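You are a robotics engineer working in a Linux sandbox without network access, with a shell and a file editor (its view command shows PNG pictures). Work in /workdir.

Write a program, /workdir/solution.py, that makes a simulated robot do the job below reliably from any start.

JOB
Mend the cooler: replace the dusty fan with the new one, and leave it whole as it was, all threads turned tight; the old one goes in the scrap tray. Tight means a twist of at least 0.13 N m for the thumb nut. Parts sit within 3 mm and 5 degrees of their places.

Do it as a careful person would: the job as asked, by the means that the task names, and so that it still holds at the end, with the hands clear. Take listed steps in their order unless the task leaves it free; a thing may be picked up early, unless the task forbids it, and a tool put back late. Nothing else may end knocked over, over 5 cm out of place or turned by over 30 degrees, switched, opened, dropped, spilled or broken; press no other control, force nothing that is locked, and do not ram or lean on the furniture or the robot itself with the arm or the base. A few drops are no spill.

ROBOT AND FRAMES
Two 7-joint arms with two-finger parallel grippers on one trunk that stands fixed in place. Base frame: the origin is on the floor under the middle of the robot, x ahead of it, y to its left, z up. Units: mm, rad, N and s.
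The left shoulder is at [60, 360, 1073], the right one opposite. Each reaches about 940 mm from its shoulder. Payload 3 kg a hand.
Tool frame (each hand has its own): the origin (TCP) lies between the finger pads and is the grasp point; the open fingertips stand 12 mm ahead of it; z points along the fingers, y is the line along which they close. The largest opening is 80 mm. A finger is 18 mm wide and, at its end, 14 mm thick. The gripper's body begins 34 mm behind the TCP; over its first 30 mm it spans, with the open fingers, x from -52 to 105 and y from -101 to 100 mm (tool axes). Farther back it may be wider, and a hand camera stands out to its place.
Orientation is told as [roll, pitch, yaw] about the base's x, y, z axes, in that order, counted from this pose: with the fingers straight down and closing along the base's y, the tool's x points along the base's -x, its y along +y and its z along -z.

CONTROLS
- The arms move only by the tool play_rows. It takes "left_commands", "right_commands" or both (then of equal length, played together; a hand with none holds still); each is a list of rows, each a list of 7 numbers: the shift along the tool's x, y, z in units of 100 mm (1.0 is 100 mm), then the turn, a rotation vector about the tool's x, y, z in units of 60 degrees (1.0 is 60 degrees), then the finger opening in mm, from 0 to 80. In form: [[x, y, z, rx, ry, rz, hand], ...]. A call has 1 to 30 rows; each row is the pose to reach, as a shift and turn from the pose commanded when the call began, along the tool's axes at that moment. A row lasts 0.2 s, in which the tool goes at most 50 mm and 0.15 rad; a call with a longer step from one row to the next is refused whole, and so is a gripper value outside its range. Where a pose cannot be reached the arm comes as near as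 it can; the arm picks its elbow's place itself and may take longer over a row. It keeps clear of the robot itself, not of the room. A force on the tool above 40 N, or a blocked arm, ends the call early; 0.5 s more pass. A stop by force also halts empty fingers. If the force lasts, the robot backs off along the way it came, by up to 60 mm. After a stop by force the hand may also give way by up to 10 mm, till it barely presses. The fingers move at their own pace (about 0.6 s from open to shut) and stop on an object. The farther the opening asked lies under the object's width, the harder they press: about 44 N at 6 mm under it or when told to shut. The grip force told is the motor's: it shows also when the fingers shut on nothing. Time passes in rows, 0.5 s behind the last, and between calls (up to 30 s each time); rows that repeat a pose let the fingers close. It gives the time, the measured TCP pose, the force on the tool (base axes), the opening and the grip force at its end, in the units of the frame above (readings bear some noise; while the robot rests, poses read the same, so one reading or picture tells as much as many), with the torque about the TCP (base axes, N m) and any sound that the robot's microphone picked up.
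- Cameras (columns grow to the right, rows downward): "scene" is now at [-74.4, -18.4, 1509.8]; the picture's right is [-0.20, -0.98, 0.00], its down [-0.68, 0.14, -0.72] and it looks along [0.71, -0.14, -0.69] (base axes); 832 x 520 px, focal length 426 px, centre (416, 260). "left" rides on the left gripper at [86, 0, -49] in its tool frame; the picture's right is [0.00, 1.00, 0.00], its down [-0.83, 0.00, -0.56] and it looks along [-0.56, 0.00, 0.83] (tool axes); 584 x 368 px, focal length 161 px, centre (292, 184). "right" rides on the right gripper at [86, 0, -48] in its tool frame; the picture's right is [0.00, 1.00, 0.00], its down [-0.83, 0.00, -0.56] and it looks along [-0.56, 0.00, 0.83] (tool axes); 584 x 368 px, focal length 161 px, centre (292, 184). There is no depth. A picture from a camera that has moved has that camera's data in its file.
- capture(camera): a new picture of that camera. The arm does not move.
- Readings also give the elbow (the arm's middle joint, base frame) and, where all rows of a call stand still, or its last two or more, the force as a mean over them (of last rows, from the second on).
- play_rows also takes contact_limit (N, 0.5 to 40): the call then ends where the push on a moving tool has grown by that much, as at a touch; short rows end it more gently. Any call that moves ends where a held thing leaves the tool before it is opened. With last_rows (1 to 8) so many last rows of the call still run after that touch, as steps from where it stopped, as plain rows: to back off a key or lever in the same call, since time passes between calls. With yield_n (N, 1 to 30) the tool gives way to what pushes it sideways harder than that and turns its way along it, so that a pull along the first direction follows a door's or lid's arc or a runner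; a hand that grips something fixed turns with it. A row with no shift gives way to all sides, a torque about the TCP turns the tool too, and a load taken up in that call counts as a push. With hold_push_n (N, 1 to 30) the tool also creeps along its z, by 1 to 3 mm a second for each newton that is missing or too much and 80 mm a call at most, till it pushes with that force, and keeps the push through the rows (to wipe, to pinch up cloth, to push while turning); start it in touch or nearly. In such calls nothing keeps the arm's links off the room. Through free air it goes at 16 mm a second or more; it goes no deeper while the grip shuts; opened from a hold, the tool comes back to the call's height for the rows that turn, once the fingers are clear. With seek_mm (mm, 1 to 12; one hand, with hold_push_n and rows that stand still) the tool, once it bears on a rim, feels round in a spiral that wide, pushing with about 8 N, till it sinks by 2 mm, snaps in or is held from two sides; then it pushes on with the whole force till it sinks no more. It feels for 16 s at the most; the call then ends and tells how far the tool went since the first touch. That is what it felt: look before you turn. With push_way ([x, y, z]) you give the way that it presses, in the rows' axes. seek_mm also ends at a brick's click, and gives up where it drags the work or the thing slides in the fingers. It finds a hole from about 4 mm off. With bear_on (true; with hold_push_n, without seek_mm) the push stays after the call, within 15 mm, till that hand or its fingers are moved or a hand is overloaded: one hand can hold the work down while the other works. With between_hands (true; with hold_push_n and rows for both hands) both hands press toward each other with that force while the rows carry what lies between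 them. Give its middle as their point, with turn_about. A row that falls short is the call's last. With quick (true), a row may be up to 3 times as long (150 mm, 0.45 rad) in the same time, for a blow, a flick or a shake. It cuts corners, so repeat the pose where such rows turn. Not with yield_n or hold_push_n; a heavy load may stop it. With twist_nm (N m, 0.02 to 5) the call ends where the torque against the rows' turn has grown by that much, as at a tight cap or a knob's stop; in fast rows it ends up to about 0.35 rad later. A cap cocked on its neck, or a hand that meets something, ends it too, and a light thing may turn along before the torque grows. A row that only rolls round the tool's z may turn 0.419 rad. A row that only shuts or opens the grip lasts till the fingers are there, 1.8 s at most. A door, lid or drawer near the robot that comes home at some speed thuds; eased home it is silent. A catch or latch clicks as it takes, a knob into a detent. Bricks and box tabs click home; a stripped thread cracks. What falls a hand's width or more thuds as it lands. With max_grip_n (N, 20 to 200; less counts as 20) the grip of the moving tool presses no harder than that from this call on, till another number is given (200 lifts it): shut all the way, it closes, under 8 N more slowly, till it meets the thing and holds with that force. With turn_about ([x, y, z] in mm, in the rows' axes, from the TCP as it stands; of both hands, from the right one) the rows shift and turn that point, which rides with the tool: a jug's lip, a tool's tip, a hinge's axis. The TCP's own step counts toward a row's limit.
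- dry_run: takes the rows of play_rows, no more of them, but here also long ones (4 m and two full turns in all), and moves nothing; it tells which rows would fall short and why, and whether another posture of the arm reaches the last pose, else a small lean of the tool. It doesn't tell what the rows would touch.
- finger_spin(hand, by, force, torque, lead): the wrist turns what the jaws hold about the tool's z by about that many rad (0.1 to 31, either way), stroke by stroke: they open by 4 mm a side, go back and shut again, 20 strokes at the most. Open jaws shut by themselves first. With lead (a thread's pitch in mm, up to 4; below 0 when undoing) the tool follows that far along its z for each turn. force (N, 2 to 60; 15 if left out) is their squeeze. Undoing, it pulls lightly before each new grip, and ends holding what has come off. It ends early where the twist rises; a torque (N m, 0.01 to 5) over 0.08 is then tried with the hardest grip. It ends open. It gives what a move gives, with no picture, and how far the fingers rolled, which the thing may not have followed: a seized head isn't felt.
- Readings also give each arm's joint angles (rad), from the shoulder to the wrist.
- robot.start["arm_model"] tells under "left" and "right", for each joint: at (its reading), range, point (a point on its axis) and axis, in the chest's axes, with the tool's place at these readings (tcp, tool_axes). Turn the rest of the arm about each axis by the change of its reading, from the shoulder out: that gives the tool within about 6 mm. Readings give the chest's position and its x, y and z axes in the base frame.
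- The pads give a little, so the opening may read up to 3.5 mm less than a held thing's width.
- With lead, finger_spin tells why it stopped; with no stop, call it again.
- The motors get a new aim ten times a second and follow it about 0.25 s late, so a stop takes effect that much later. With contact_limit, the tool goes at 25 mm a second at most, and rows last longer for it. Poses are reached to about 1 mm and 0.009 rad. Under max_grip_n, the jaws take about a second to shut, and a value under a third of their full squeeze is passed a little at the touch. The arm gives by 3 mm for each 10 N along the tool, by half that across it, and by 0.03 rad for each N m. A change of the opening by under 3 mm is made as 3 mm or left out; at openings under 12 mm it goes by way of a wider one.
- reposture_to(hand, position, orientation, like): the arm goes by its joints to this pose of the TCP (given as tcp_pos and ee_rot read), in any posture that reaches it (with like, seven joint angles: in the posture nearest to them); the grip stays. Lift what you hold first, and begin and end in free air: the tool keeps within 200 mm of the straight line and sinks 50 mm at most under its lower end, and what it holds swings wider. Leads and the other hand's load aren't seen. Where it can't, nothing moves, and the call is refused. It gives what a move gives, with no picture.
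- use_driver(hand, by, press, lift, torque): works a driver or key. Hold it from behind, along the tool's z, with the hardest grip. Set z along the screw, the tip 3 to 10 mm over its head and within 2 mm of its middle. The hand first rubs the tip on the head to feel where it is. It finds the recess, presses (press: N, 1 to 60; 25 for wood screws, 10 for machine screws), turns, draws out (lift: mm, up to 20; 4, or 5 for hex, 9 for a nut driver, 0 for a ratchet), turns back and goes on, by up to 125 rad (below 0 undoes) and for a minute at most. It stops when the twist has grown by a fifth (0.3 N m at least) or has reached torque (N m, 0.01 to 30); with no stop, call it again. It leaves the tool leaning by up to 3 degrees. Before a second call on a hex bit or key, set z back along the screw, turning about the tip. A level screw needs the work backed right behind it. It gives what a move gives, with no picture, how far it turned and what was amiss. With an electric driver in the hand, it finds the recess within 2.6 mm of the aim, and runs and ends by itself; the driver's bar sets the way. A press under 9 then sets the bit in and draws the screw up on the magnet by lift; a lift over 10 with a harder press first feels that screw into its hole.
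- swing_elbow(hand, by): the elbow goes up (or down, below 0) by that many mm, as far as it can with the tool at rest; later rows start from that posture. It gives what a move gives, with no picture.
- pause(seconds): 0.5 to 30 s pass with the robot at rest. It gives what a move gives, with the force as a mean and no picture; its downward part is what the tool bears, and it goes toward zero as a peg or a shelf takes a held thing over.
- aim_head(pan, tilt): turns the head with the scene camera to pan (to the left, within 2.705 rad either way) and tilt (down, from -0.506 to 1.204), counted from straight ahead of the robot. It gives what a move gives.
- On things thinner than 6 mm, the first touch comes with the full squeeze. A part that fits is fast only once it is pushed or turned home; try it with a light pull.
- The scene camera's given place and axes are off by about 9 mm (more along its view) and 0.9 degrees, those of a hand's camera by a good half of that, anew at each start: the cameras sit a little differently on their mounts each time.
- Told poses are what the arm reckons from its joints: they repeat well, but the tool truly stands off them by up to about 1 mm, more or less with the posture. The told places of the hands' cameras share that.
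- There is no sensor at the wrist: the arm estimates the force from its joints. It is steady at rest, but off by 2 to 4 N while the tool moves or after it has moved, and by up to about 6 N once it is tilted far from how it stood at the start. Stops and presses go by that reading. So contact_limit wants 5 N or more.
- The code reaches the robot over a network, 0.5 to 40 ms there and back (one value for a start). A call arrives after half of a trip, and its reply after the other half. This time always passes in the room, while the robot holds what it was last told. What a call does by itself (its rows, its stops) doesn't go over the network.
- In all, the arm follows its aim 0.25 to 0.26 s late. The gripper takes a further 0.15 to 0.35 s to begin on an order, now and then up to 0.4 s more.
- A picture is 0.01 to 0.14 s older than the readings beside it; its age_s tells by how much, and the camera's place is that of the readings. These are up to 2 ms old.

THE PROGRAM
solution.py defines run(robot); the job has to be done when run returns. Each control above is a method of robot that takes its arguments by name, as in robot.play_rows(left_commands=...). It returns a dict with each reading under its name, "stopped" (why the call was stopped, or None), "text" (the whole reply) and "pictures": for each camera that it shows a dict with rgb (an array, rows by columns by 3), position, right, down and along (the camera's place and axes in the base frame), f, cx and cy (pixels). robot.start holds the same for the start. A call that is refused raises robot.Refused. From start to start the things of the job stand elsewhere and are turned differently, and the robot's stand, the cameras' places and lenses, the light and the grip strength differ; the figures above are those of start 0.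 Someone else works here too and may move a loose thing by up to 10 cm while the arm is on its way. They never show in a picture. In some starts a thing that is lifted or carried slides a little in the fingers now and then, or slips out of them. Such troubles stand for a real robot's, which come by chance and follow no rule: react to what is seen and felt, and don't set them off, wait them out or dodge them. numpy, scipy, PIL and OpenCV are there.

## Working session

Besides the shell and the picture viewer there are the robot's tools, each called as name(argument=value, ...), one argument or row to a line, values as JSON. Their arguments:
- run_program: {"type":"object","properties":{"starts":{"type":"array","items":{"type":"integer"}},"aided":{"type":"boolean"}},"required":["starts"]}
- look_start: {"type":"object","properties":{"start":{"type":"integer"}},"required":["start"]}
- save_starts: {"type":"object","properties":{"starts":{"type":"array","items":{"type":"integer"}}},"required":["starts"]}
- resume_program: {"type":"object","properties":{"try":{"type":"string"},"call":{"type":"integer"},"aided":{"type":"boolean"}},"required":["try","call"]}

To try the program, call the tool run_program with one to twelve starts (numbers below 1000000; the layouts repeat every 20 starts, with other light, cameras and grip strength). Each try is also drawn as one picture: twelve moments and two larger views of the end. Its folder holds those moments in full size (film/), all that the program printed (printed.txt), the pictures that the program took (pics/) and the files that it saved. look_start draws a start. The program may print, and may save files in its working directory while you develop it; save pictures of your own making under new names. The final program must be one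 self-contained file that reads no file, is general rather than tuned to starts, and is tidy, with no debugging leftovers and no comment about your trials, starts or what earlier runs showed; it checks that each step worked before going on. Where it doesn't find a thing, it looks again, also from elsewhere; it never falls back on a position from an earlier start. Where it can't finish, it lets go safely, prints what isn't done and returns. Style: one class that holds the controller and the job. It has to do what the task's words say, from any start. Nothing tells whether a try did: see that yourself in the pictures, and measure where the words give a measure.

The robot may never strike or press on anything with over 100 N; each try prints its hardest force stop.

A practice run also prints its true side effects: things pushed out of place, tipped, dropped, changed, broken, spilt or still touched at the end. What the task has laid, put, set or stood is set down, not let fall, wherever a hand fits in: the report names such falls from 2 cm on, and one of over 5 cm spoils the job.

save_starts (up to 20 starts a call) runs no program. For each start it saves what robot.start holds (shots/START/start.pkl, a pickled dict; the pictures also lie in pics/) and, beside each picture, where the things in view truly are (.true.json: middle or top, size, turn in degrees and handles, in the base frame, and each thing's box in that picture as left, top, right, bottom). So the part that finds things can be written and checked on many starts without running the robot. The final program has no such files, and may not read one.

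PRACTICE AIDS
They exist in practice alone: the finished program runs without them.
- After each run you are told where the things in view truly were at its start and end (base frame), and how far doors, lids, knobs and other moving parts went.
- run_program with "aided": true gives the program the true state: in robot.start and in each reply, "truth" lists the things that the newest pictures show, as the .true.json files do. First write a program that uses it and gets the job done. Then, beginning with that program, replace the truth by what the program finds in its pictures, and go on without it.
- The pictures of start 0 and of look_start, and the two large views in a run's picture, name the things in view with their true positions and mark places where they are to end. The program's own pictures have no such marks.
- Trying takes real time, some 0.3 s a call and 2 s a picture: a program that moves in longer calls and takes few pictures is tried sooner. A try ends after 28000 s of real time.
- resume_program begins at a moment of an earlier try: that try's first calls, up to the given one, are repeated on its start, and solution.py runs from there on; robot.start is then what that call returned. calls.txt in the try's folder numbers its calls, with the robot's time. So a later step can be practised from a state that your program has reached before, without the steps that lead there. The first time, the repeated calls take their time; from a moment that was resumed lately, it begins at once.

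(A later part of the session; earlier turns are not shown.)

View /workdir/v/a.png

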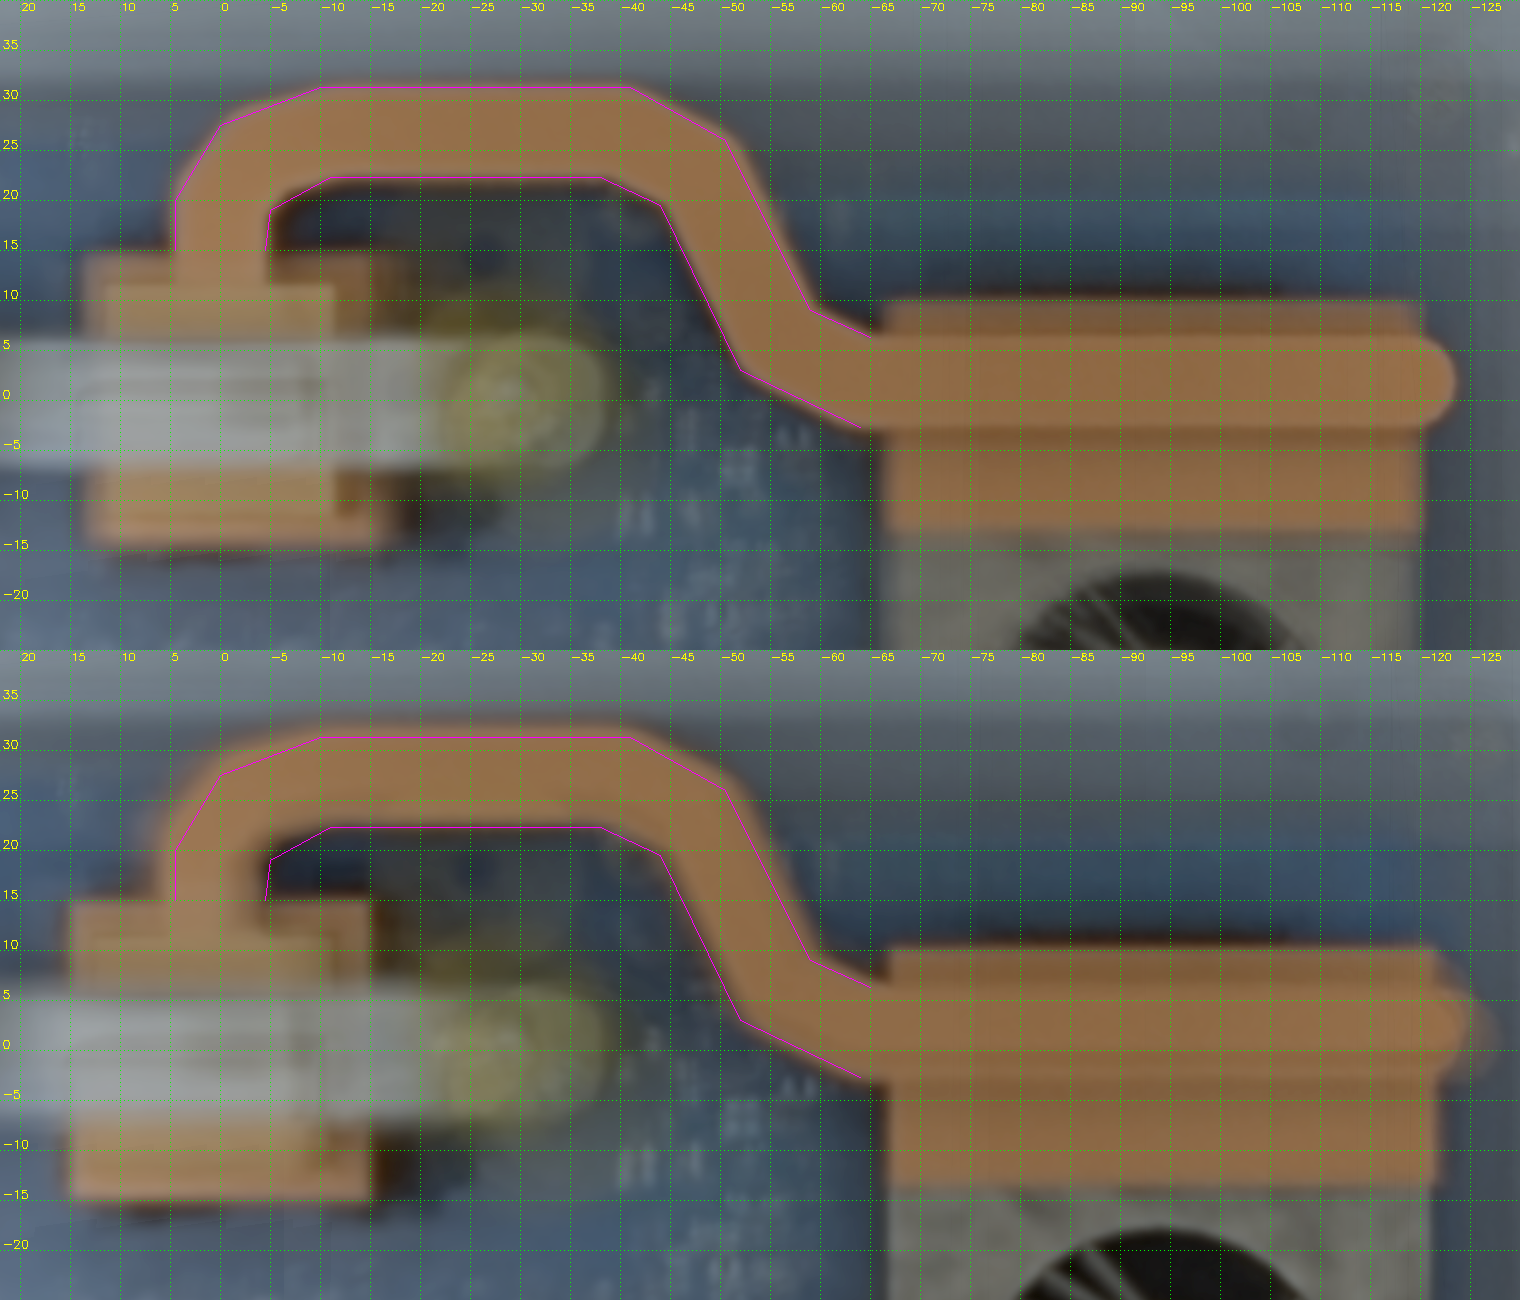

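```bash
cd /workdir && ls dev runs | head -80 && sed -n 1,330p dev/main.py
```

```text
dev:
ba.py
ba0.py
base.py
cal.pkl
cal0.py
exp014.py
hook.py
m0.npy
m1.npy
main.py
mk.sh
mont.py
off.py
vis.py

runs:
002_start1
003_start1
004_start1
005_start1
006_start1
007_start1
008_start1
009_start1
010_start1
011_start1
012_start1
013_start1
014_start0
014_start10
014_start11
014_start13
014_start14
014_start2
014_start3
014_start4
014_start5
014_start6
014_start7
014_start9
015_start0
015_start1
015_start13
015_start2
"""Mends a laptop cooler: takes it apart, swaps the dusty fan for the new one and rebuilds it.

Poses are 4 x 4 matrices in the base frame (mm, rad). A hand's pose has its origin at the TCP, z up
along the fingers, y along their closing line and the camera on its -x side. The board's pose has
its origin on the table, midway between the two studs. Things are found by fitting their known
edges to the pictures of the hand's camera.
"""
from types import SimpleNamespace

import cv2
import numpy as np
from numpy import pi
from numpy.linalg import inv, norm
from scipy.spatial.transform import Rotation


# ---------------------------------------------------------------------------------------- poses

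def frame(shift=(0, 0, 0), turn=(0, 0, 0)):
    pose = np.eye(4)
    pose[:3, :3], pose[:3, 3] = Rotation.from_rotvec(turn).as_matrix(), shift
    return pose


def place(x, y, z, yaw=0.0, pitch=0.0):
    return frame((x, y, z), (0, 0, yaw)) @ frame(turn=(0, pitch, 0))


def above(pose, height):
    return frame((0, 0, height)) @ pose


def apply(pose, points):
    return np.asarray(points, float) @ pose[:3, :3].T + pose[:3, 3]


def heading(pose):
    return np.arctan2(pose[1, 0], pose[0, 0])


def between(start, end):
    """The shift and the turn that lead from one pose to another, in the first one's axes."""
    step = inv(start) @ end
    return step[:3, 3], Rotation.from_matrix(step[:3, :3]).as_rotvec()


def apart(one, other):
    return norm(one[:2, 3] - other[:2, 3])


# --------------------------------------------------------------------------------------- shapes
# A shape has one row for each edge point: x, y, z, the outward normal, the height of the wall
# under the edge, and a tint: weights on the log of r, g and b that score higher inside than out.

BRIGHT, DARK = (0.33, 0.33, 0.33), (-0.33, -0.33, -0.33)
YELLOW, COPPER, BLUE, RED = (0.4, 0.5, -0.9), (0.9, 0, -0.9), (-1, 0, 1), (1, -0.5, -0.5)


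def line(corners, z, tint, wall=0, gap=2):
    """Edge points along a line that runs anticlockwise round a face."""
    corners, rows = np.array(corners, float), []
    for start, end in zip(corners, corners[1:]):
        length = norm(end - start)
        way, count = (end - start) / length, max(1, round(length / gap))
        rows += [[*(start + way * length * (k + 0.5) / count), z, way[1], -way[0], wall, *tint]
                 for k in range(count)]
    return np.array(rows)


def box(x0, x1, y0, y1, z, tint, wall=0, gap=2):
    return line([(x0, y0), (x1, y0), (x1, y1), (x0, y1), (x0, y0)], z, tint, wall, gap)


def ring(x, y, radius, z, tint, count, wall=0, arc=(0, 2 * pi)):
    angles = arc[0] + (np.arange(count) + 0.5) / count * (arc[1] - arc[0])
    return np.array([[x + radius * c, y + radius * s, z, c, s, wall, *tint]
                     for c, s in zip(np.cos(angles), np.sin(angles))])


def moved(shape, shift):
    return shape + np.r_[shift, np.zeros(6)]


def fan_case(tint, wall):
    return np.vstack([line([(-2, -27), (29, -27), (29, 27), (-2, 27)], 12, tint, wall, 3),
                      ring(-2, 0, 27, 12, tint, 24, wall, (pi / 2, 3 * pi / 2))])


NUT = np.vstack([ring(0, 0, 9.25, 12.7, YELLOW, 28, wall=13), ring(0, 0, 1.9, 13, DARK, 12)])
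BAR = np.vstack([line([(6, -34), (6, 34), (3, 37.5), (-3, 37.5), (-6, 34), (-6, -34), (-3, -37.5),
                       (3, -37.5), (6, -34)], 4, BRIGHT, gap=3),
                 ring(0, 30, 2.3, 4, DARK, 12), ring(0, -30, 2.3, 4, DARK, 12)])
PIPE = np.vstack([
    line([(6.3, -65), (9, -59), (26, -50.5), (31.3, -41), (31.3, -10), (27.5, 0), (20, 4.5)],
         16, COPPER, 3),
    line([(19, -5), (22.3, -11), (22.3, -38), (19.5, -44), (3, -52), (-2.7, -64)], 16, COPPER, 3),
    line([(15, 15), (-15, 15), (-15, -15), (15, -15)], 12, COPPER, 9.5),
    line([(-6, -67), (-14, -67), (-14, -121), (-6, -121)], 13, COPPER, 1)])
NEW_FAN = np.vstack([fan_case(DARK, 12), ring(0, 0, 8, 11, BRIGHT, 28)])
OLD_FAN = np.vstack([fan_case(BRIGHT, 0), ring(0, 0, 18.2, 11.8, DARK, 36),
                     ring(0, 0, 9.3, 11, BRIGHT, 20)])
TRAY = line([(54, -52), (54, 52), (47, 59), (-47, 59), (-54, 52), (-54, -52), (-47, -59), (47, -59),
             (54, -52)], 21, RED, wall=19, gap=4)

SCREW_PADS = [(-80, 52), (-80, -38), (-80, -124), (22, -42), (24, 52)]
BOARD_MARKS = np.vstack([ring(x, y, 3.75, 13.8, BRIGHT, 14) for x, y in SCREW_PADS]
                        + [moved(NUT, (0, y, 34)) for y in (30, -30)]
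                        + [moved(OLD_FAN[-56:], (-36, -94, 14))])
BOARD = np.vstack([box(-86, 30, -131, 57, 14, BLUE, gap=6), moved(PIPE[::2], (0, 0, 14)),
                   BOARD_MARKS[70:]])


# -------------------------------------------------------------------------------------- pictures

def project(view, points):
    local = apply(inv(view.camera), points)
    return local[..., :2] / np.maximum(local[..., 2:], 1) * view.focal + view.centre


def sample(image, pixels, mode=cv2.INTER_LINEAR):
    grid = np.asarray(pixels, np.float32).reshape(len(pixels), -1, 2)
    return cv2.remap(image, grid, None, mode).reshape(pixels.shape[:-1] + image.shape[2:])


def tone(rgb):
    return np.log(np.maximum(rgb, 0) + 12)


def plan_view(view, centre, z, cells, cell):
    """The picture and its mask, redrawn on a level plane: rows along x, columns along y."""
    steps = np.arange(-cells, cells + 1) * cell
    points = np.stack(np.broadcast_arrays(centre[0] + steps[:, None], centre[1] + steps, z), -1)
    pixels = project(view, points)
    return sample(view.rgb, pixels), sample(view.mask, pixels, cv2.INTER_NEAREST)


def search(view, shape, centre, span, yaws, cell, count):
    """The likeliest level poses of a shape within span of a centre, by edge correlation."""
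    rim, cells = int(norm(shape[:, :2], axis=1).max() / cell) + 3, int(span / cell)
    size, layers = cv2.getOptimalDFTSize(2 * (cells + rim) + 1), []
    for key in np.unique(shape[:, [2, 6, 7, 8]], axis=0):
        image, mask = plan_view(view, centre, centre[2] + key[0], cells + rim, cell)
        slope = -np.dstack(np.gradient(cv2.GaussianBlur(tone(image) @ key[1:], (0, 0), 1)))
        slope *= cv2.erode(mask, np.ones((7, 7)))[..., None] / (norm(slope, axis=2)[..., None] + 0.04)
        layers.append((shape[(shape[:, [2, 6, 7, 8]] == key).all(1)],
                       np.fft.rfft2(slope, (size, size), (0, 1))))
    scores = []
    for yaw in yaws:
        turn, total = place(0, 0, 0, yaw)[:2, :2].T, 0
        for edges, spectrum in layers:
            stencil = np.zeros((size, size, 2))
            np.add.at(stencil, tuple(np.round(edges[:, :2] @ turn / cell).astype(int).T),
                      edges[:, 3:5] @ turn)
            total = total + (spectrum * np.fft.rfft2(stencil, axes=(0, 1)).conj()).sum(2)
        scores.append(np.fft.irfft2(total, (size, size))[rim:rim + 2 * cells + 1,
                                                         rim:rim + 2 * cells + 1])
    best, which, poses = np.max(scores, 0), np.argmax(scores, 0), []
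    for _ in range(count):
        i, j = np.unravel_index(best.argmax(), best.shape)
        poses.append(place(*(centre + np.array([i - cells, j - cells, 0]) * cell), yaws[which[i, j]]))
        best[max(0, i - 6):i + 7, max(0, j - 6):j + 7] = -np.inf
    return poses


def trace(view, shape, pose, reach):
    """Looks up to reach pixels across each of a shape's edge points for the edge in the picture."""
    points, normals = shape[:, :3].copy(), np.c_[shape[:, 3:5], np.zeros(len(shape))]
    facing = ((apply(inv(pose), view.camera[:3, 3]) - points) * normals).sum(1) > 0
    points[:, 2] -= shape[:, 5] * facing
    pixels = project(view, apply(pose, points))
    along = project(view, apply(pose, points + 0.1 * np.cross((0, 0, 1), normals))) - pixels
    along /= norm(along, axis=1)[:, None] + 1e-12
    across = along[:, ::-1] * (1, -1)
    outward = project(view, apply(pose, points + 0.1 * normals)) - pixels
    across *= np.sign((outward * across).sum(1))[:, None]

    offsets = np.arange(-reach - 1.5, reach + 1.6, 0.25)
    strip = pixels[:, None] + across[:, None] * offsets[:, None]
    seen = sample(view.mask, strip, cv2.INTER_NEAREST).all(1)
    colours = sum(sample(view.rgb, strip + side * along[:, None], cv2.INTER_CUBIC)
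                  for side in (-0.7, 0.7)) / 2
    tints = (tone(colours) * shape[:, None, 6:]).sum(2)
    drops, offsets, each = tints[:, :-8] - tints[:, 8:], offsets[4:-4], np.arange(len(shape))
    peak = (drops * (1 - 0.4 * (offsets / reach) ** 2))[:, 2:-2].argmax(1) + 2
    contrast = drops[each, peak]

    # Blur mixes colours linearly, so the edge's exact place is taken from the plain colours.
    steps = colours[:, :-8] - colours[:, 8:]
    steps = (steps * steps[each, peak][:, None]).sum(2)
    for _ in range(3):
        peak = np.clip(peak + steps[each[:, None], peak[:, None] + (-1, 0, 1)].argmax(1) - 1,
                       1, len(offsets) - 2)
    before, top, after = (steps[each, peak + k] for k in (-1, 0, 1))
    bend = np.minimum(before - 2 * top + after, -1e-9)
    offset = offsets[peak] + 0.25 * np.clip(0.5 * (before - after) / bend, -1, 1)

    weights = (seen & (contrast > 0.12)) * np.minimum(1, contrast / 0.4)
    return SimpleNamespace(
        points=points, pixels=pixels + across * offset[:, None], across=across * weights[:, None],
        quality=((weights > 0) & (abs(offset) < 0.8)).sum() / max(seen.sum(), len(shape) / 2))


def misfit(view, edges, pose):
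    return ((project(view, apply(pose, edges.points)) - edges.pixels) * edges.across).sum(1)


def solve(residuals, spread, outlier):
    """Robust least squares, for unknowns that are expected to lie within their spread of zero."""
    spread, x, unit = np.array(spread, float), np.zeros(len(spread)), np.eye(len(spread))
    for _ in range(5):
        errors = residuals(x * spread)
        slopes = np.array([(residuals((x + 1e-3 * e) * spread) - errors) / 1e-3 for e in unit])
        weighted = slopes * 4 / (1 + (errors / outlier) ** 2)
        x -= np.linalg.solve(weighted @ slopes.T + unit, weighted @ errors + x)
    return x * spread


def fit(views, shape, pose, spread):
    """Refines a pose; gives it with the share of edge points that the poorest view bears out."""
    for reach in (4, 3, 2, 1.5):
        traces = [trace(view, shape, pose, reach) for view in views]

        def residuals(x):
            trial = pose @ frame(x[:3], x[3:])
            return np.concatenate([misfit(*pair, trial) for pair in zip(views, traces)])

        step = solve(residuals, spread, reach / 4)
        pose = pose @ frame(step[:3], step[3:])
    return pose, min(trace(view, shape, pose, 2).quality for view in views)


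def best_fit(views, shape, poses, spread):
    return max((fit(views, shape, pose, spread) for pose in poses),
               key=lambda result: result[1], default=(None, 0))


# ---------------------------------------------------------------------------------- the cooler

def thing(name, shape, grips, seat=None, turns=(0,), **traits):
    """A thing of the job. Grips are (hand's pose on it, width, jaws' opening); the first ones that
    share a width serve at the seat. Turns are those that leave the thing the same."""
    defaults = dict(
        seat_gap=grips[0][2],  # the jaws' opening where it sits on the board
        catch=0,               # how high it stays when it misses its pins or studs
        play=1,                # how far off it may be lowered onto them
        thread=0,              # how high it stands at the start of its thread
        rock=0.002,            # how far it may lean where it lies
        pose=None, held=None)
    return SimpleNamespace(name=name, shape=shape, grips=grips, seat=seat, turns=turns,
                           **{**defaults, **traits})


NUT_GRIPS = [(place(0, 0, 14.3, pi / 2), 18, 34)]
BAR_GRIPS = [(place(0, 0, 17.5, pi / 2), 6, 24)]
PIPE_GRIPS = [(place(26.8, -26, 21, pi / 2), 9, 24)]
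FAN_GRIPS = ([(place(8, 0, 15, yaw), 54, 70) for yaw in (0, pi)]
             + [(place(0, 0, 15, yaw), 58, 74) for yaw in (pi / 2, -pi / 2)])
PLATE = ((-97, -150), (40, 68), 30)  # low corner, high corner and height, on the board
STUDS = ((-3, -33), (3, 33), 43)
TRAY_FLOOR = 4

TABLE_GUESS = 740
SHOULDERS = {"left": (60, 360), "right": (60, -360)}
REACH = (270, 795)
DOWN = np.diag([-1.0, 1, -1, 1])  # from a hand's pose to the robot's tool frame, and back
HAND_OUTLINE = [(-105, -20, 34), (-105, 20, 34)] + [(x, y, 34) for x in (-20, 20)
                                                    for y in (-100, -50, 0, 50, 100)]

OVERVIEWS = [(480, -150), (560, -40), (420, -280), (420, 20)]
CALIBRATION_VIEWS = [(-15, 50, 100), (-15, -140, 100), (-70, -90, 80), (-10, -10, 95, pi / 2),
                     (-110, 10, 95, pi / 2, 0.3), (-70, -42, 90, pi, 0.45), (-70, -20, 80, pi),
                     (-20, -70, 90, pi / 2)]
LOOKOUTS = [(-40, -40, 170), (-20, 140, 170), (-20, -200, 170), (-130, -120, 170), (-130, 100, 170),
            (20, 260, 170), (-60, 0, 120, pi / 2), (-60, -60, 120, pi)]
MAP_CELLS, MAP_CELL = 150, 3.0

STROKE, PITCH, TIGHT = 1.2, 0.7, (0.18, 0.15)
PECKS = [(0, 0)] + [(r * np.cos(a), r * np.sin(a)) for r in (1, 2)
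                    for a in np.arange(6 * r) * pi / 3 / r]
GOOD_FIT, TRIES = 0.4, 6


class CoolerRepair:
    """Drives the arms and does the job, one checked step after the other."""

    def __init__(self, robot):
        self.robot, self.reading = robot, robot.start
        self.aim, self.jaws = {}, {}
        for self.hand in SHOULDERS:
            self.adopt_reading()
        self.mount = {hand: np.eye(4) for hand in SHOULDERS}
        self.board, self.load = place(0, 0, TABLE_GUESS), None
        self.room = self.tall = self.map_centre = None
        self.load_width, self.failed_grips = 0, []

        self.nuts = [thing(f"{side} thumb nut", NUT, NUT_GRIPS, place(0, y, 34),
                           np.arange(8) * pi / 4, seat_gap=24, catch=4.3, play=1.3, thread=4.3)
                     for side, y in (("left", 30), ("right", -30))]
        self.bar = thing("clamp bar", BAR, BAR_GRIPS, place(0, 0, 30), (0, pi), seat_gap=20,
                         catch=12.4, play=1.3)
        self.pipe = thing("heat pipe", PIPE, PIPE_GRIPS, place(0, 0, 14), seat_gap=13.5, catch=4,
                          rock=0.03)
        self.old_fan = thing("dusty fan", OLD_FAN, FAN_GRIPS, place(-36, -94, 14), seat_gap=66)
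        self.new_fan = thing("new fan", NEW_FAN, FAN_GRIPS, self.old_fan.seat, seat_gap=66,
                             catch=9, play=0.8)
        self.tray = thing("scrap tray", TRAY, [(place(-40, 0, 110), 0, 80)], turns=(0, pi))
        self.things = [*self.nuts, self.bar, self.pipe, self.old_fan, self.new_fan, self.tray]

    # ------------------------------------------------------------------------------------ the job

    def run(self):
        steps = [("find the cooler, the new fan and the tray", self.get_bearings)]
        steps += [(f"take off the {part.name}", self.take_off, part)
                  for part in (*self.nuts, self.bar, self.pipe)]
        steps += [("put the dusty fan in the scrap tray", self.scrap, self.old_fan)]
        steps += [(f"fit the {part.name}", self.put_on, part)
                  for part in (self.new_fan, self.pipe, self.bar)]
        steps += [(f"tighten the {nut.name}", self.screw_on, nut) for nut in self.nuts[::-1]]
        steps += [("check the whole", self.inspect)]
        try:
            while steps:
                _, action, *arguments = steps[0]
                action(*arguments)
                steps.pop(0)
            print("Done: the cooler has its new fan and the dusty one lies in the scrap tray.")
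        except (RuntimeError, self.robot.Refused) as trouble:
            print(f"Stopped: {trouble}. Not done: {'; '.join(step[0] for step in steps)}.")
        try:
            self.withdraw()
        except (RuntimeError, self.robot.Refused) as trouble:
```

```bash
cd /workdir && sed -n 330,760p dev/main.py
```

```text
        except (RuntimeError, self.robot.Refused) as trouble:
            print(f"The hand is not back at rest: {trouble}.")

    def get_bearings(self):
        self.hand = "left"
        self.change_to("right")
        self.find_board()
        self.calibrate()
        for part in (*self.nuts, self.bar, self.pipe, self.old_fan):
            part.pose = self.board @ part.seat
        view = self.survey()
        for sought in (self.tray, self.new_fan):
            self.hunt(sought, view)

    def take_off(self, part):
        """Takes a part off the board, undoing it if it is a nut, and lays it on the table."""
        self.survey()
        for _ in range(TRIES):
            self.locate(part)
            if self.skyline(part, part.pose, 0) < PLATE[2]:
                return
            if self.pick(part):
                self.lay_aside(part)
        raise RuntimeError(f"the {part.name} would not come off")

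    def scrap(self, part):
        self.survey()
        for _ in range(TRIES):
            self.locate(self.tray)
            self.locate(part)
            if self.in_tray(part):
                return
            if self.pick(part):
                spots = [self.tray.pose @ place(0, 0, TRAY_FLOOR, turn) for turn in self.tray.turns]
                spot = min(spots, key=lambda pose: self.strain(pose @ part.held))
                if self.hand != "right" or not self.set_down(part, spot):
                    self.lay_aside(part)
        raise RuntimeError(f"the {part.name} did not get into the tray")

    def put_on(self, part):
        """Brings a part to its seat; one that won't go in is laid down and gripped afresh."""
        self.survey()
        for _ in range(2 * TRIES):
            self.locate(part)
            if self.seated(part, part.thread):
                return
            if self.pick(part):
                fit_grip = self.hand == "right" and self.load_width == part.grips[0][1]
                if not (fit_grip and self.insert(part)):
                    self.lay_aside(part)
        raise RuntimeError(f"the {part.name} would not go into its place")

    def screw_on(self, nut):
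        for _ in range(3):
            self.put_on(nut)
            tight = self.reach_for(nut, STROKE / 2) and self.tighten(nut)
            self.locate(nut)
            if tight and self.seated(nut):
                return
            if tight:
                self.take_off(nut)
        raise RuntimeError(f"the {nut.name} did not come tight")

    def inspect(self):
        for part in (*self.nuts, self.pipe, self.new_fan):
            self.locate(part)
            if not self.seated(part):
                raise RuntimeError(f"the {part.name} is out of its place")
        self.scrap(self.old_fan)

    def withdraw(self):
        """Sets down whatever is still held and takes the hand away."""
        if self.load:
            part, pose = self.load, self.aim[self.hand]
            self.feel_down(above(pose, -self.height(pose @ inv(part.held))), np.inf)
            self.release(part, part.seat_gap)
        self.rest()

    def seated(self, part, rise=0):
        shift, turn = between(self.board @ part.seat, part.pose)
        turned = min(abs((turn[2] + same + pi) % (2 * pi) - pi) for same in part.turns)
        return (norm(shift[:2]) < 2.2 and -1.5 < shift[2] < rise + 1.5
                and part.pose[2, 2] > np.cos(0.06) and (turned < 0.06 or part.thread > 0))

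    def in_tray(self, part):
        points = apply(inv(self.tray.pose) @ part.pose, part.shape[:, :3])
        return (abs(points) < TRAY[:, :3].max(0)).all()

    # ----------------------------------------------------------------------------------- handling

    def choose_grip(self, part):
        """The hand, turn and grip that suit a part best as it lies."""
        if part.seat is not None and self.seated(part, part.thread):
            turn = min(part.turns, key=lambda t: -np.cos(heading(part.pose) + t - heading(self.board)))
            return "right", turn, (*part.grips[0][:2], part.seat_gap)

        def cost(option):
            hand, turn, (grip, width, gap) = option
            pose = part.pose @ place(0, 0, 0, turn) @ grip
            fingers = [(x, side * (gap / 2 + y), 0) for x in (-9, 0, 9) for y in (0, 8, 16)
                       for side in (-1, 1)]
            blocked = self.skyline(part, pose, 1, fingers) > self.height(pose) - 12
            return (self.strain(pose, hand) + self.crowding(pose) / 4 + 8 * blocked
                    + 4 * (hand != "right") + 3 * (width != part.grips[0][1])
                    + 5 * sum(np.allclose(pose, failed, atol=3) and pose[:2, 0] @ failed[:2, 0] > 0.9
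                              for failed in self.failed_grips))

        return min(((hand, turn, grip) for hand in SHOULDERS for turn in part.turns
                    for grip in part.grips), key=cost)

    def reach_for(self, part, roll=0.0):
        """Brings the open fingers down round a part. False if they meet something on the way."""
        hand, turn, (part.held, self.load_width, gap) = self.choose_grip(part)
        part.pose = part.pose @ place(0, 0, 0, turn)
        pose = part.pose @ part.held @ place(0, 0, 0, roll)
        self.change_to(hand)
        self.travel(above(pose, 20), gap)
        self.settle(above(pose, 20))
        if self.move([pose], step=3, contact_limit=8):
            return True
        self.failed_grips.append(pose)
        self.move([above(pose, 30)], step=10)
        return False

    def pick(self, part):
        """Grips a part and lifts it free with a light pull. False if it is not in the hand then."""
        threaded = part.thread > 0 and self.seated(part, part.thread)
        if not self.reach_for(part, -STROKE / 2 * threaded):
            return False
        gap = self.jaws[self.hand]
        if threaded:
            self.turn_nut(part, 1, self.strokes_to(part, part.thread) + 4)
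            self.move([self.aim[self.hand] @ place(0, 0, 0, STROKE / 2)])
        self.set_jaws(0)
        self.load = part
        if self.holding() and self.check_hold(part):
            lifted = self.move([above(self.aim[self.hand], 8)], step=1.5, contact_limit=8)
            if lifted and self.holding():
                return True
        self.release(part, gap)
        return False

    def check_hold(self, part):
        """Works out how a part lies in the shut fingers, which centre it and square it up."""
        shift, _ = between(part.pose @ part.held, self.told())
        part.held = part.held @ place(shift[0], 0, shift[2])
        expected = self.told() @ inv(part.held)
        pose, quality = fit([self.look()], part.shape, expected, (3, 3, 0.01, 1e-4, 1e-4, 0.01))
        return self.hand != "right" or (quality > 0.35 and apart(pose, expected) < 2.5)

    def holding(self):
        if self.load and abs(self.reading[self.hand + "_width"] - self.load_width + 1) > 2.5:
            self.load.pose = self.told() @ inv(self.load.held)
            self.load = None
        return self.load is not None

    def release(self, part, gap):
        part.pose, self.load = self.told() @ inv(part.held), None
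        self.set_jaws(gap)
        self.move([above(self.aim[self.hand], 30)], step=10)

    def carry(self, part, target):
        """Carries a part to a place over the target, only as high as things on the way ask."""
        start, end = self.spell(self.aim[self.hand]), self.spell(target @ part.held)
        count = int(max(norm(end[:2] - start[:2]) / 15, abs(end[3] - start[3]) / 0.1)) + 2
        hands = [place(*row) for row in np.linspace(start, end, count)]
        loads = [pose @ inv(part.held) for pose in hands]
        needs = [max(self.skyline(part, pose, 22) + 8, 26) for pose in loads]
        path = [above(hands[k], max(needs[max(0, k - 1):k + 2]) - self.height(loads[k]))
                for k in range(count)]
        self.move(path, step=20)
        return self.holding()

    def feel_down(self, pose, slow):
        """Lowers the hand till it bears on something; gives its height over the pose then."""
        height = self.aim[self.hand][2, 3] - pose[2, 3]
        while height > -5:
            steps = []
            while height > -5 and len(steps) < 30:
                height -= 4 if height > slow + 4 else 1.5
                steps.append((above(pose, height), self.jaws[self.hand]))
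            if not self.play(steps, contact_limit=7):
                break
        return self.told()[2, 3] - pose[2, 3]

    def set_down(self, part, spot):
        """Sets the held part down at a spot. False if it is lost or something is in the way."""
        if not self.carry(part, spot):
            return False
        gap = self.feel_down(spot @ part.held, 8)
        if not self.holding() or gap > 7:
            return False
        self.release(part, self.load_width + 12)
        return True

    def lay_aside(self, part):
        """Lays the held part on a free spot of the table. If it is lost, the hand only opens."""
        tried = []
        while self.holding():
            if len(tried) == 4:
                raise RuntimeError(f"the {part.name} could not be laid down")
            tried.append(self.free_spot(part, tried))
            self.set_down(part, tried[-1])

    def insert(self, part):
        """Lowers the held part into its seat, trying round about if it stays up on the pins."""
        seat = above(self.board @ part.seat, part.thread)
        if not self.carry(part, seat):
            return False
        for x, y in PECKS[:7 if part.rock > 0.01 else None]:
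            pose = seat @ place(x * part.play, y * part.play, 0) @ part.held
            self.settle(above(pose, part.catch + 6))
            gap = self.feel_down(pose, np.inf)
            if not self.holding():
                return False
            if gap < 0.55 * part.catch:
                self.release(part, part.seat_gap)
                return True
            self.move([above(pose, part.catch + 6)], step=5)
        return False

    def strokes_to(self, nut, rise):
        now = between(self.board @ nut.seat, nut.pose)[0][2]
        return round(abs(rise - now) / PITCH * 2 * pi / STROKE)

    def turn_nut(self, nut, way, strokes):
        """Turns a nut by short strokes that keep the fingers off the bar: way 1 undoes it."""
        seat, squeeze = self.board @ nut.seat, 12 if way > 0 else 15
        for _ in range(0, strokes, 3):
            start, steps, rise = self.aim[self.hand], [], 0
            for _ in range(3):
                now = between(seat, nut.pose)[0][2]
                lead = np.clip(now + way * PITCH * STROKE / 2 / pi, 0, nut.thread) - now
                steps += [(start @ place(0, 0, rise + lead * k / 3, way * STROKE * k / 3), squeeze)
                          for k in range(4)]
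                rise, nut.pose = rise + lead, above(nut.pose, lead)
                steps += [(start @ place(0, 0, rise, way * STROKE * k / 3), nut.seat_gap)
                          for k in range(3, -1, -1)]
            if not self.play(steps):
                raise RuntimeError(f"the hand met something while it turned the {nut.name}")

    def tighten(self, nut):
        """Runs a nut down, then turns it till the wrist feels the twist. True if it did."""
        self.turn_nut(nut, -1, self.strokes_to(nut, 0) - 4)
        start, tight = self.aim[self.hand], False
        for twist in [TIGHT[0]] * 12 + [TIGHT[1]] * 3:
            self.move([start])
            self.reading = self.robot.finger_spin(hand=self.hand, by=STROKE, force=25,
                                                  torque=twist, lead=PITCH)
            self.adopt_reading()
            tight = "rose to the torque" in (self.reading["stopped"] or "")
            if tight:
                break
        self.move([above(self.aim[self.hand], 30)], step=10)
        return tight

    # -------------------------------------------------------------------------------------- sight

    def look(self):
        """A picture of the working hand's camera, with that hand masked out."""
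        picture = self.robot.capture(camera=self.hand)["pictures"][self.hand]
        axes = Rotation.from_matrix(np.array([picture[k] for k in ("right", "down", "along")]).T)
        view = SimpleNamespace(
            rgb=np.asarray(picture["rgb"], np.float32), focal=picture["f"],
            camera=frame(picture["position"], axes.as_rotvec()) @ self.mount[self.hand],
            centre=np.array([picture["cx"], picture["cy"]]) - 0.5,
            mask=np.ones(np.shape(picture["rgb"])[:2], np.uint8))
        half = self.reading[self.hand + "_width"] / 2
        hulls = [[(x, y, z) for x in (-22, 30) for y in (-104, 104) for z in (33, 45)]]
        for side in (-1, 1):
            hulls.append([(x, side * (half + y), z) for x in (-10, 10) for y in (0.5, 16)
                          for z in (-13, 12)])
            hulls.append([(x, side * (half + y), z) for x in (-13, 12)
                          for y, z in ((5, 5), (19, 5), (12, 45), (46, 45))])
        for hull in hulls:
            pixels = project(view, apply(self.told(), hull)).round().astype(np.int32)
            cv2.fillConvexPoly(view.mask, cv2.convexHull(pixels), 0)
        return view

    def look_from(self, pose, jaws=80):
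        """A picture from a pose, or from nearer the shoulder if the hand has no room there."""
        self.change_to("right")
        for _ in range(40):
            out = np.r_[pose[:2, 3] - SHOULDERS["right"], 0]
            if norm(out) < REACH[0]:
                pose = frame(out * 8 / norm(out)) @ pose
            elif norm(out) > REACH[1] or self.crowding(pose) > 0:
                pose = frame(-out * 8 / norm(out)) @ pose
        self.travel(pose, jaws)
        return self.look()

    def find_board(self):
        for x, y in OVERVIEWS:
            view = self.look_from(place(x, y, TABLE_GUESS + 260))
            guess = search(view, BOARD, (x + 120, y, TABLE_GUESS), 280,
                           np.arange(-0.6, 0.61, 0.1), 3, 1)[0]
            view = self.look_from(guess @ place(-20, -40, 160))
            poses = search(view, BOARD, guess[:3, 3], 45,
                           heading(guess) + np.arange(-0.12, 0.13, 0.04), 1.5, 2)
            pose, quality = best_fit([view], BOARD_MARKS, poses, (5, 5, 8, 0.02, 0.02, 0.05))
            if quality > GOOD_FIT:
                self.board = place(*pose[:2, 3], TABLE_GUESS, heading(pose))
                return
        raise RuntimeError("the cooler is not in sight")

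    def calibrate(self):
        """Finds the board's pose and the camera's true seat on the hand, from views all round."""
        views, traces = [], []
        for spot in CALIBRATION_VIEWS:
            view = self.look_from(self.board @ place(*spot))
            poses = [search(view, BOARD_MARKS, above(self.board, z)[:3, 3], 32,
                            heading(self.board) + np.array([-0.04, 0, 0.04]), 1, 1)[0]
                     for z in (-10, 0, 10)]
            pose, quality = best_fit([view], BOARD_MARKS, poses, (5, 5, 8, 0.02, 0.02, 0.05))
            if quality > GOOD_FIT:
                views.append(view)
                traces.append(trace(view, BOARD_MARKS, pose, 2))
        if len(views) < 5:
            raise RuntimeError("the cooler could not be measured")

        def residuals(x):
            error, board = frame(x[:3], x[3:6]), self.board @ place(*x[6:])
            return np.concatenate([
                misfit(SimpleNamespace(**{**vars(view), "camera": view.camera @ error}), edges, board)
                for view, edges in zip(views, traces)])

        for outlier in (5, 1, 0.5, 0.5):
            step = solve(residuals, (5, 5, 8, 0.02, 0.02, 0.02, 8, 8, 5, 0.04), outlier)
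            self.mount["right"] = self.mount["right"] @ frame(step[:3], step[3:6])
            self.board = self.board @ place(*step[6:])
            for view in views:
                view.camera = view.camera @ frame(step[:3], step[3:6])
            if outlier < 5:
                traces = [trace(view, BOARD_MARKS, self.board, 2) for view in views]
        if np.median([edges.quality for edges in traces]) < GOOD_FIT:
            raise RuntimeError("the views of the cooler do not agree")

    def locate(self, sought):
        """Measures where a thing lies from two close views, and hunts for it if it has gone."""
        for _ in range(TRIES):
            hand, turn, (grip, _, gap) = self.choose_grip(sought)
            known = sought.pose
            pose = known @ place(0, 0, 0, turn) @ grip
            pose = place(*pose[:3, 3], heading(pose) if hand == "right" else 0)
            views = [self.look_from(pose @ place(50, 0, 55), max(gap, 50)),
                     self.look_from(above(pose, 30), max(gap, 50))]
            spread = (5, 5, 2, sought.rock, sought.rock, 1e-4 if sought.thread else 0.1)
            level = place(*known[:3, 3], heading(known))
            pose, quality = best_fit(views, sought.shape, [level] + search(
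                views[0], sought.shape, level[:3, 3], 15, self.yaws(sought, heading(known), 0.3),
                1, 1), spread)
            if quality < GOOD_FIT:
                leaning = (5, 5, 5, 0.1, 0.1, spread[5])
                pose, quality = best_fit(views, sought.shape, [known, pose], leaning)
            if quality < GOOD_FIT:
                self.hunt(sought, views[0])
                continue
            sought.pose = pose
            if apart(pose, known) < 8 or hand != "right":
                return
        raise RuntimeError(f"the {sought.name} could not be measured")

    def hunt(self, sought, view):
        """Looks for a thing in a picture, then from one lookout after the other."""
        near = self.board if sought.pose is None else sought.pose
        lookouts = sorted((self.board @ place(*spot) for spot in LOOKOUTS),
                          key=lambda pose: apart(pose, near))
        others = [other.pose for other in self.things if other is not sought
                  and other.pose is not None and other.shape is sought.shape]
        span = 330 if sought.pose is None else 150
        for lookout in [None] + lookouts:
            if lookout is not None:
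                view, near, span = self.look_from(lookout), lookout, 200
            poses = [pose for z in (0, 14) for pose in search(
                view, sought.shape, (*near[:2, 3], self.board[2, 3] + z), span,
                self.yaws(sought, 0, pi), max(1.5, span / 130), 3)
                if all(apart(pose, other) > 15 for other in others)]
            spread = (5, 5, 0.1, 0.002, 0.002, 1e-4 if sought.thread else 0.1)
            pose, quality = best_fit([view], sought.shape, poses, spread)
            if quality > GOOD_FIT:
                sought.pose = pose
                return
        raise RuntimeError(f"the {sought.name} is not in sight")

    def yaws(self, sought, middle, half):
        if sought.thread:
            return [heading(self.board)]
        half = min(half, pi / len(sought.turns))
        return middle + np.linspace(-half, half, 2 * int(half / 0.11) + 1)

    # ---------------------------------------------------------------------------------- the table

    def survey(self):
        """Maps how much bare table lies round each place, and where big things stand up."""
        view = self.look_from(self.board @ place(-60, 0, 260), 14)
        self.map_centre, self.failed_grips = self.board[:2, 3], []
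        image, mask = plan_view(view, self.map_centre, self.board[2, 3], MAP_CELLS, MAP_CELL)
        tones = cv2.GaussianBlur(tone(image), (0, 0), 1)
        brightness = tones.mean(2)
        border = apply(self.board, box(-120, 60, -170, 100, 0, DARK)[:, :3])
        table = np.median(tones[self.cells(border)], 0)
        hue = norm(tones - brightness[..., None] - table + table.mean(), axis=2)
        plain = (mask > 0) & (hue < 0.12) & (norm(np.gradient(brightness), axis=0) < 0.035)
        _, labels = cv2.connectedComponents(cv2.erode(plain.astype(np.uint8), np.ones((3, 3))))
        sizes = np.bincount(labels[self.cells(border)], minlength=labels.max() + 1)
        bare = (labels > 0) & (sizes[labels] > 10)
        self.room = cv2.distanceTransform(bare.astype(np.uint8), cv2.DIST_L2, 5) * MAP_CELL
        big = cv2.morphologyEx((~bare).astype(np.uint8), cv2.MORPH_OPEN, np.ones((15, 15)))
        big[:MAP_CELLS + int(70 / MAP_CELL)] = 0
        _, labels = cv2.connectedComponents(big)
        big *= np.isin(labels, labels[-1])
        self.tall = cv2.distanceTransform(big, cv2.DIST_L2, 5) * MAP_CELL
        return view

    def cells(self, points):
        index = np.round((points[..., :2] - self.map_centre) / MAP_CELL).astype(int) + MAP_CELLS
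        return tuple(np.moveaxis(np.clip(index, 0, 2 * MAP_CELLS), -1, 0))

    def height(self, pose):
        return pose[2, 3] - self.board[2, 3]

    def crowding(self, pose):
        """How far the gripper's body would reach into a leaflet, which leans back as it rises."""
        if self.tall is None:
            return 0
        depth = self.tall[self.cells(apply(pose, HAND_OUTLINE))].max()
        return max(0, depth - 0.35 * (self.height(pose) + 34))

    def skyline(self, part, pose, margin, points=None):
        """The height of the tallest known thing near a part's outline (or the points) at a pose."""
        points = apply(pose, part.shape[:, :3] if points is None else points)
```

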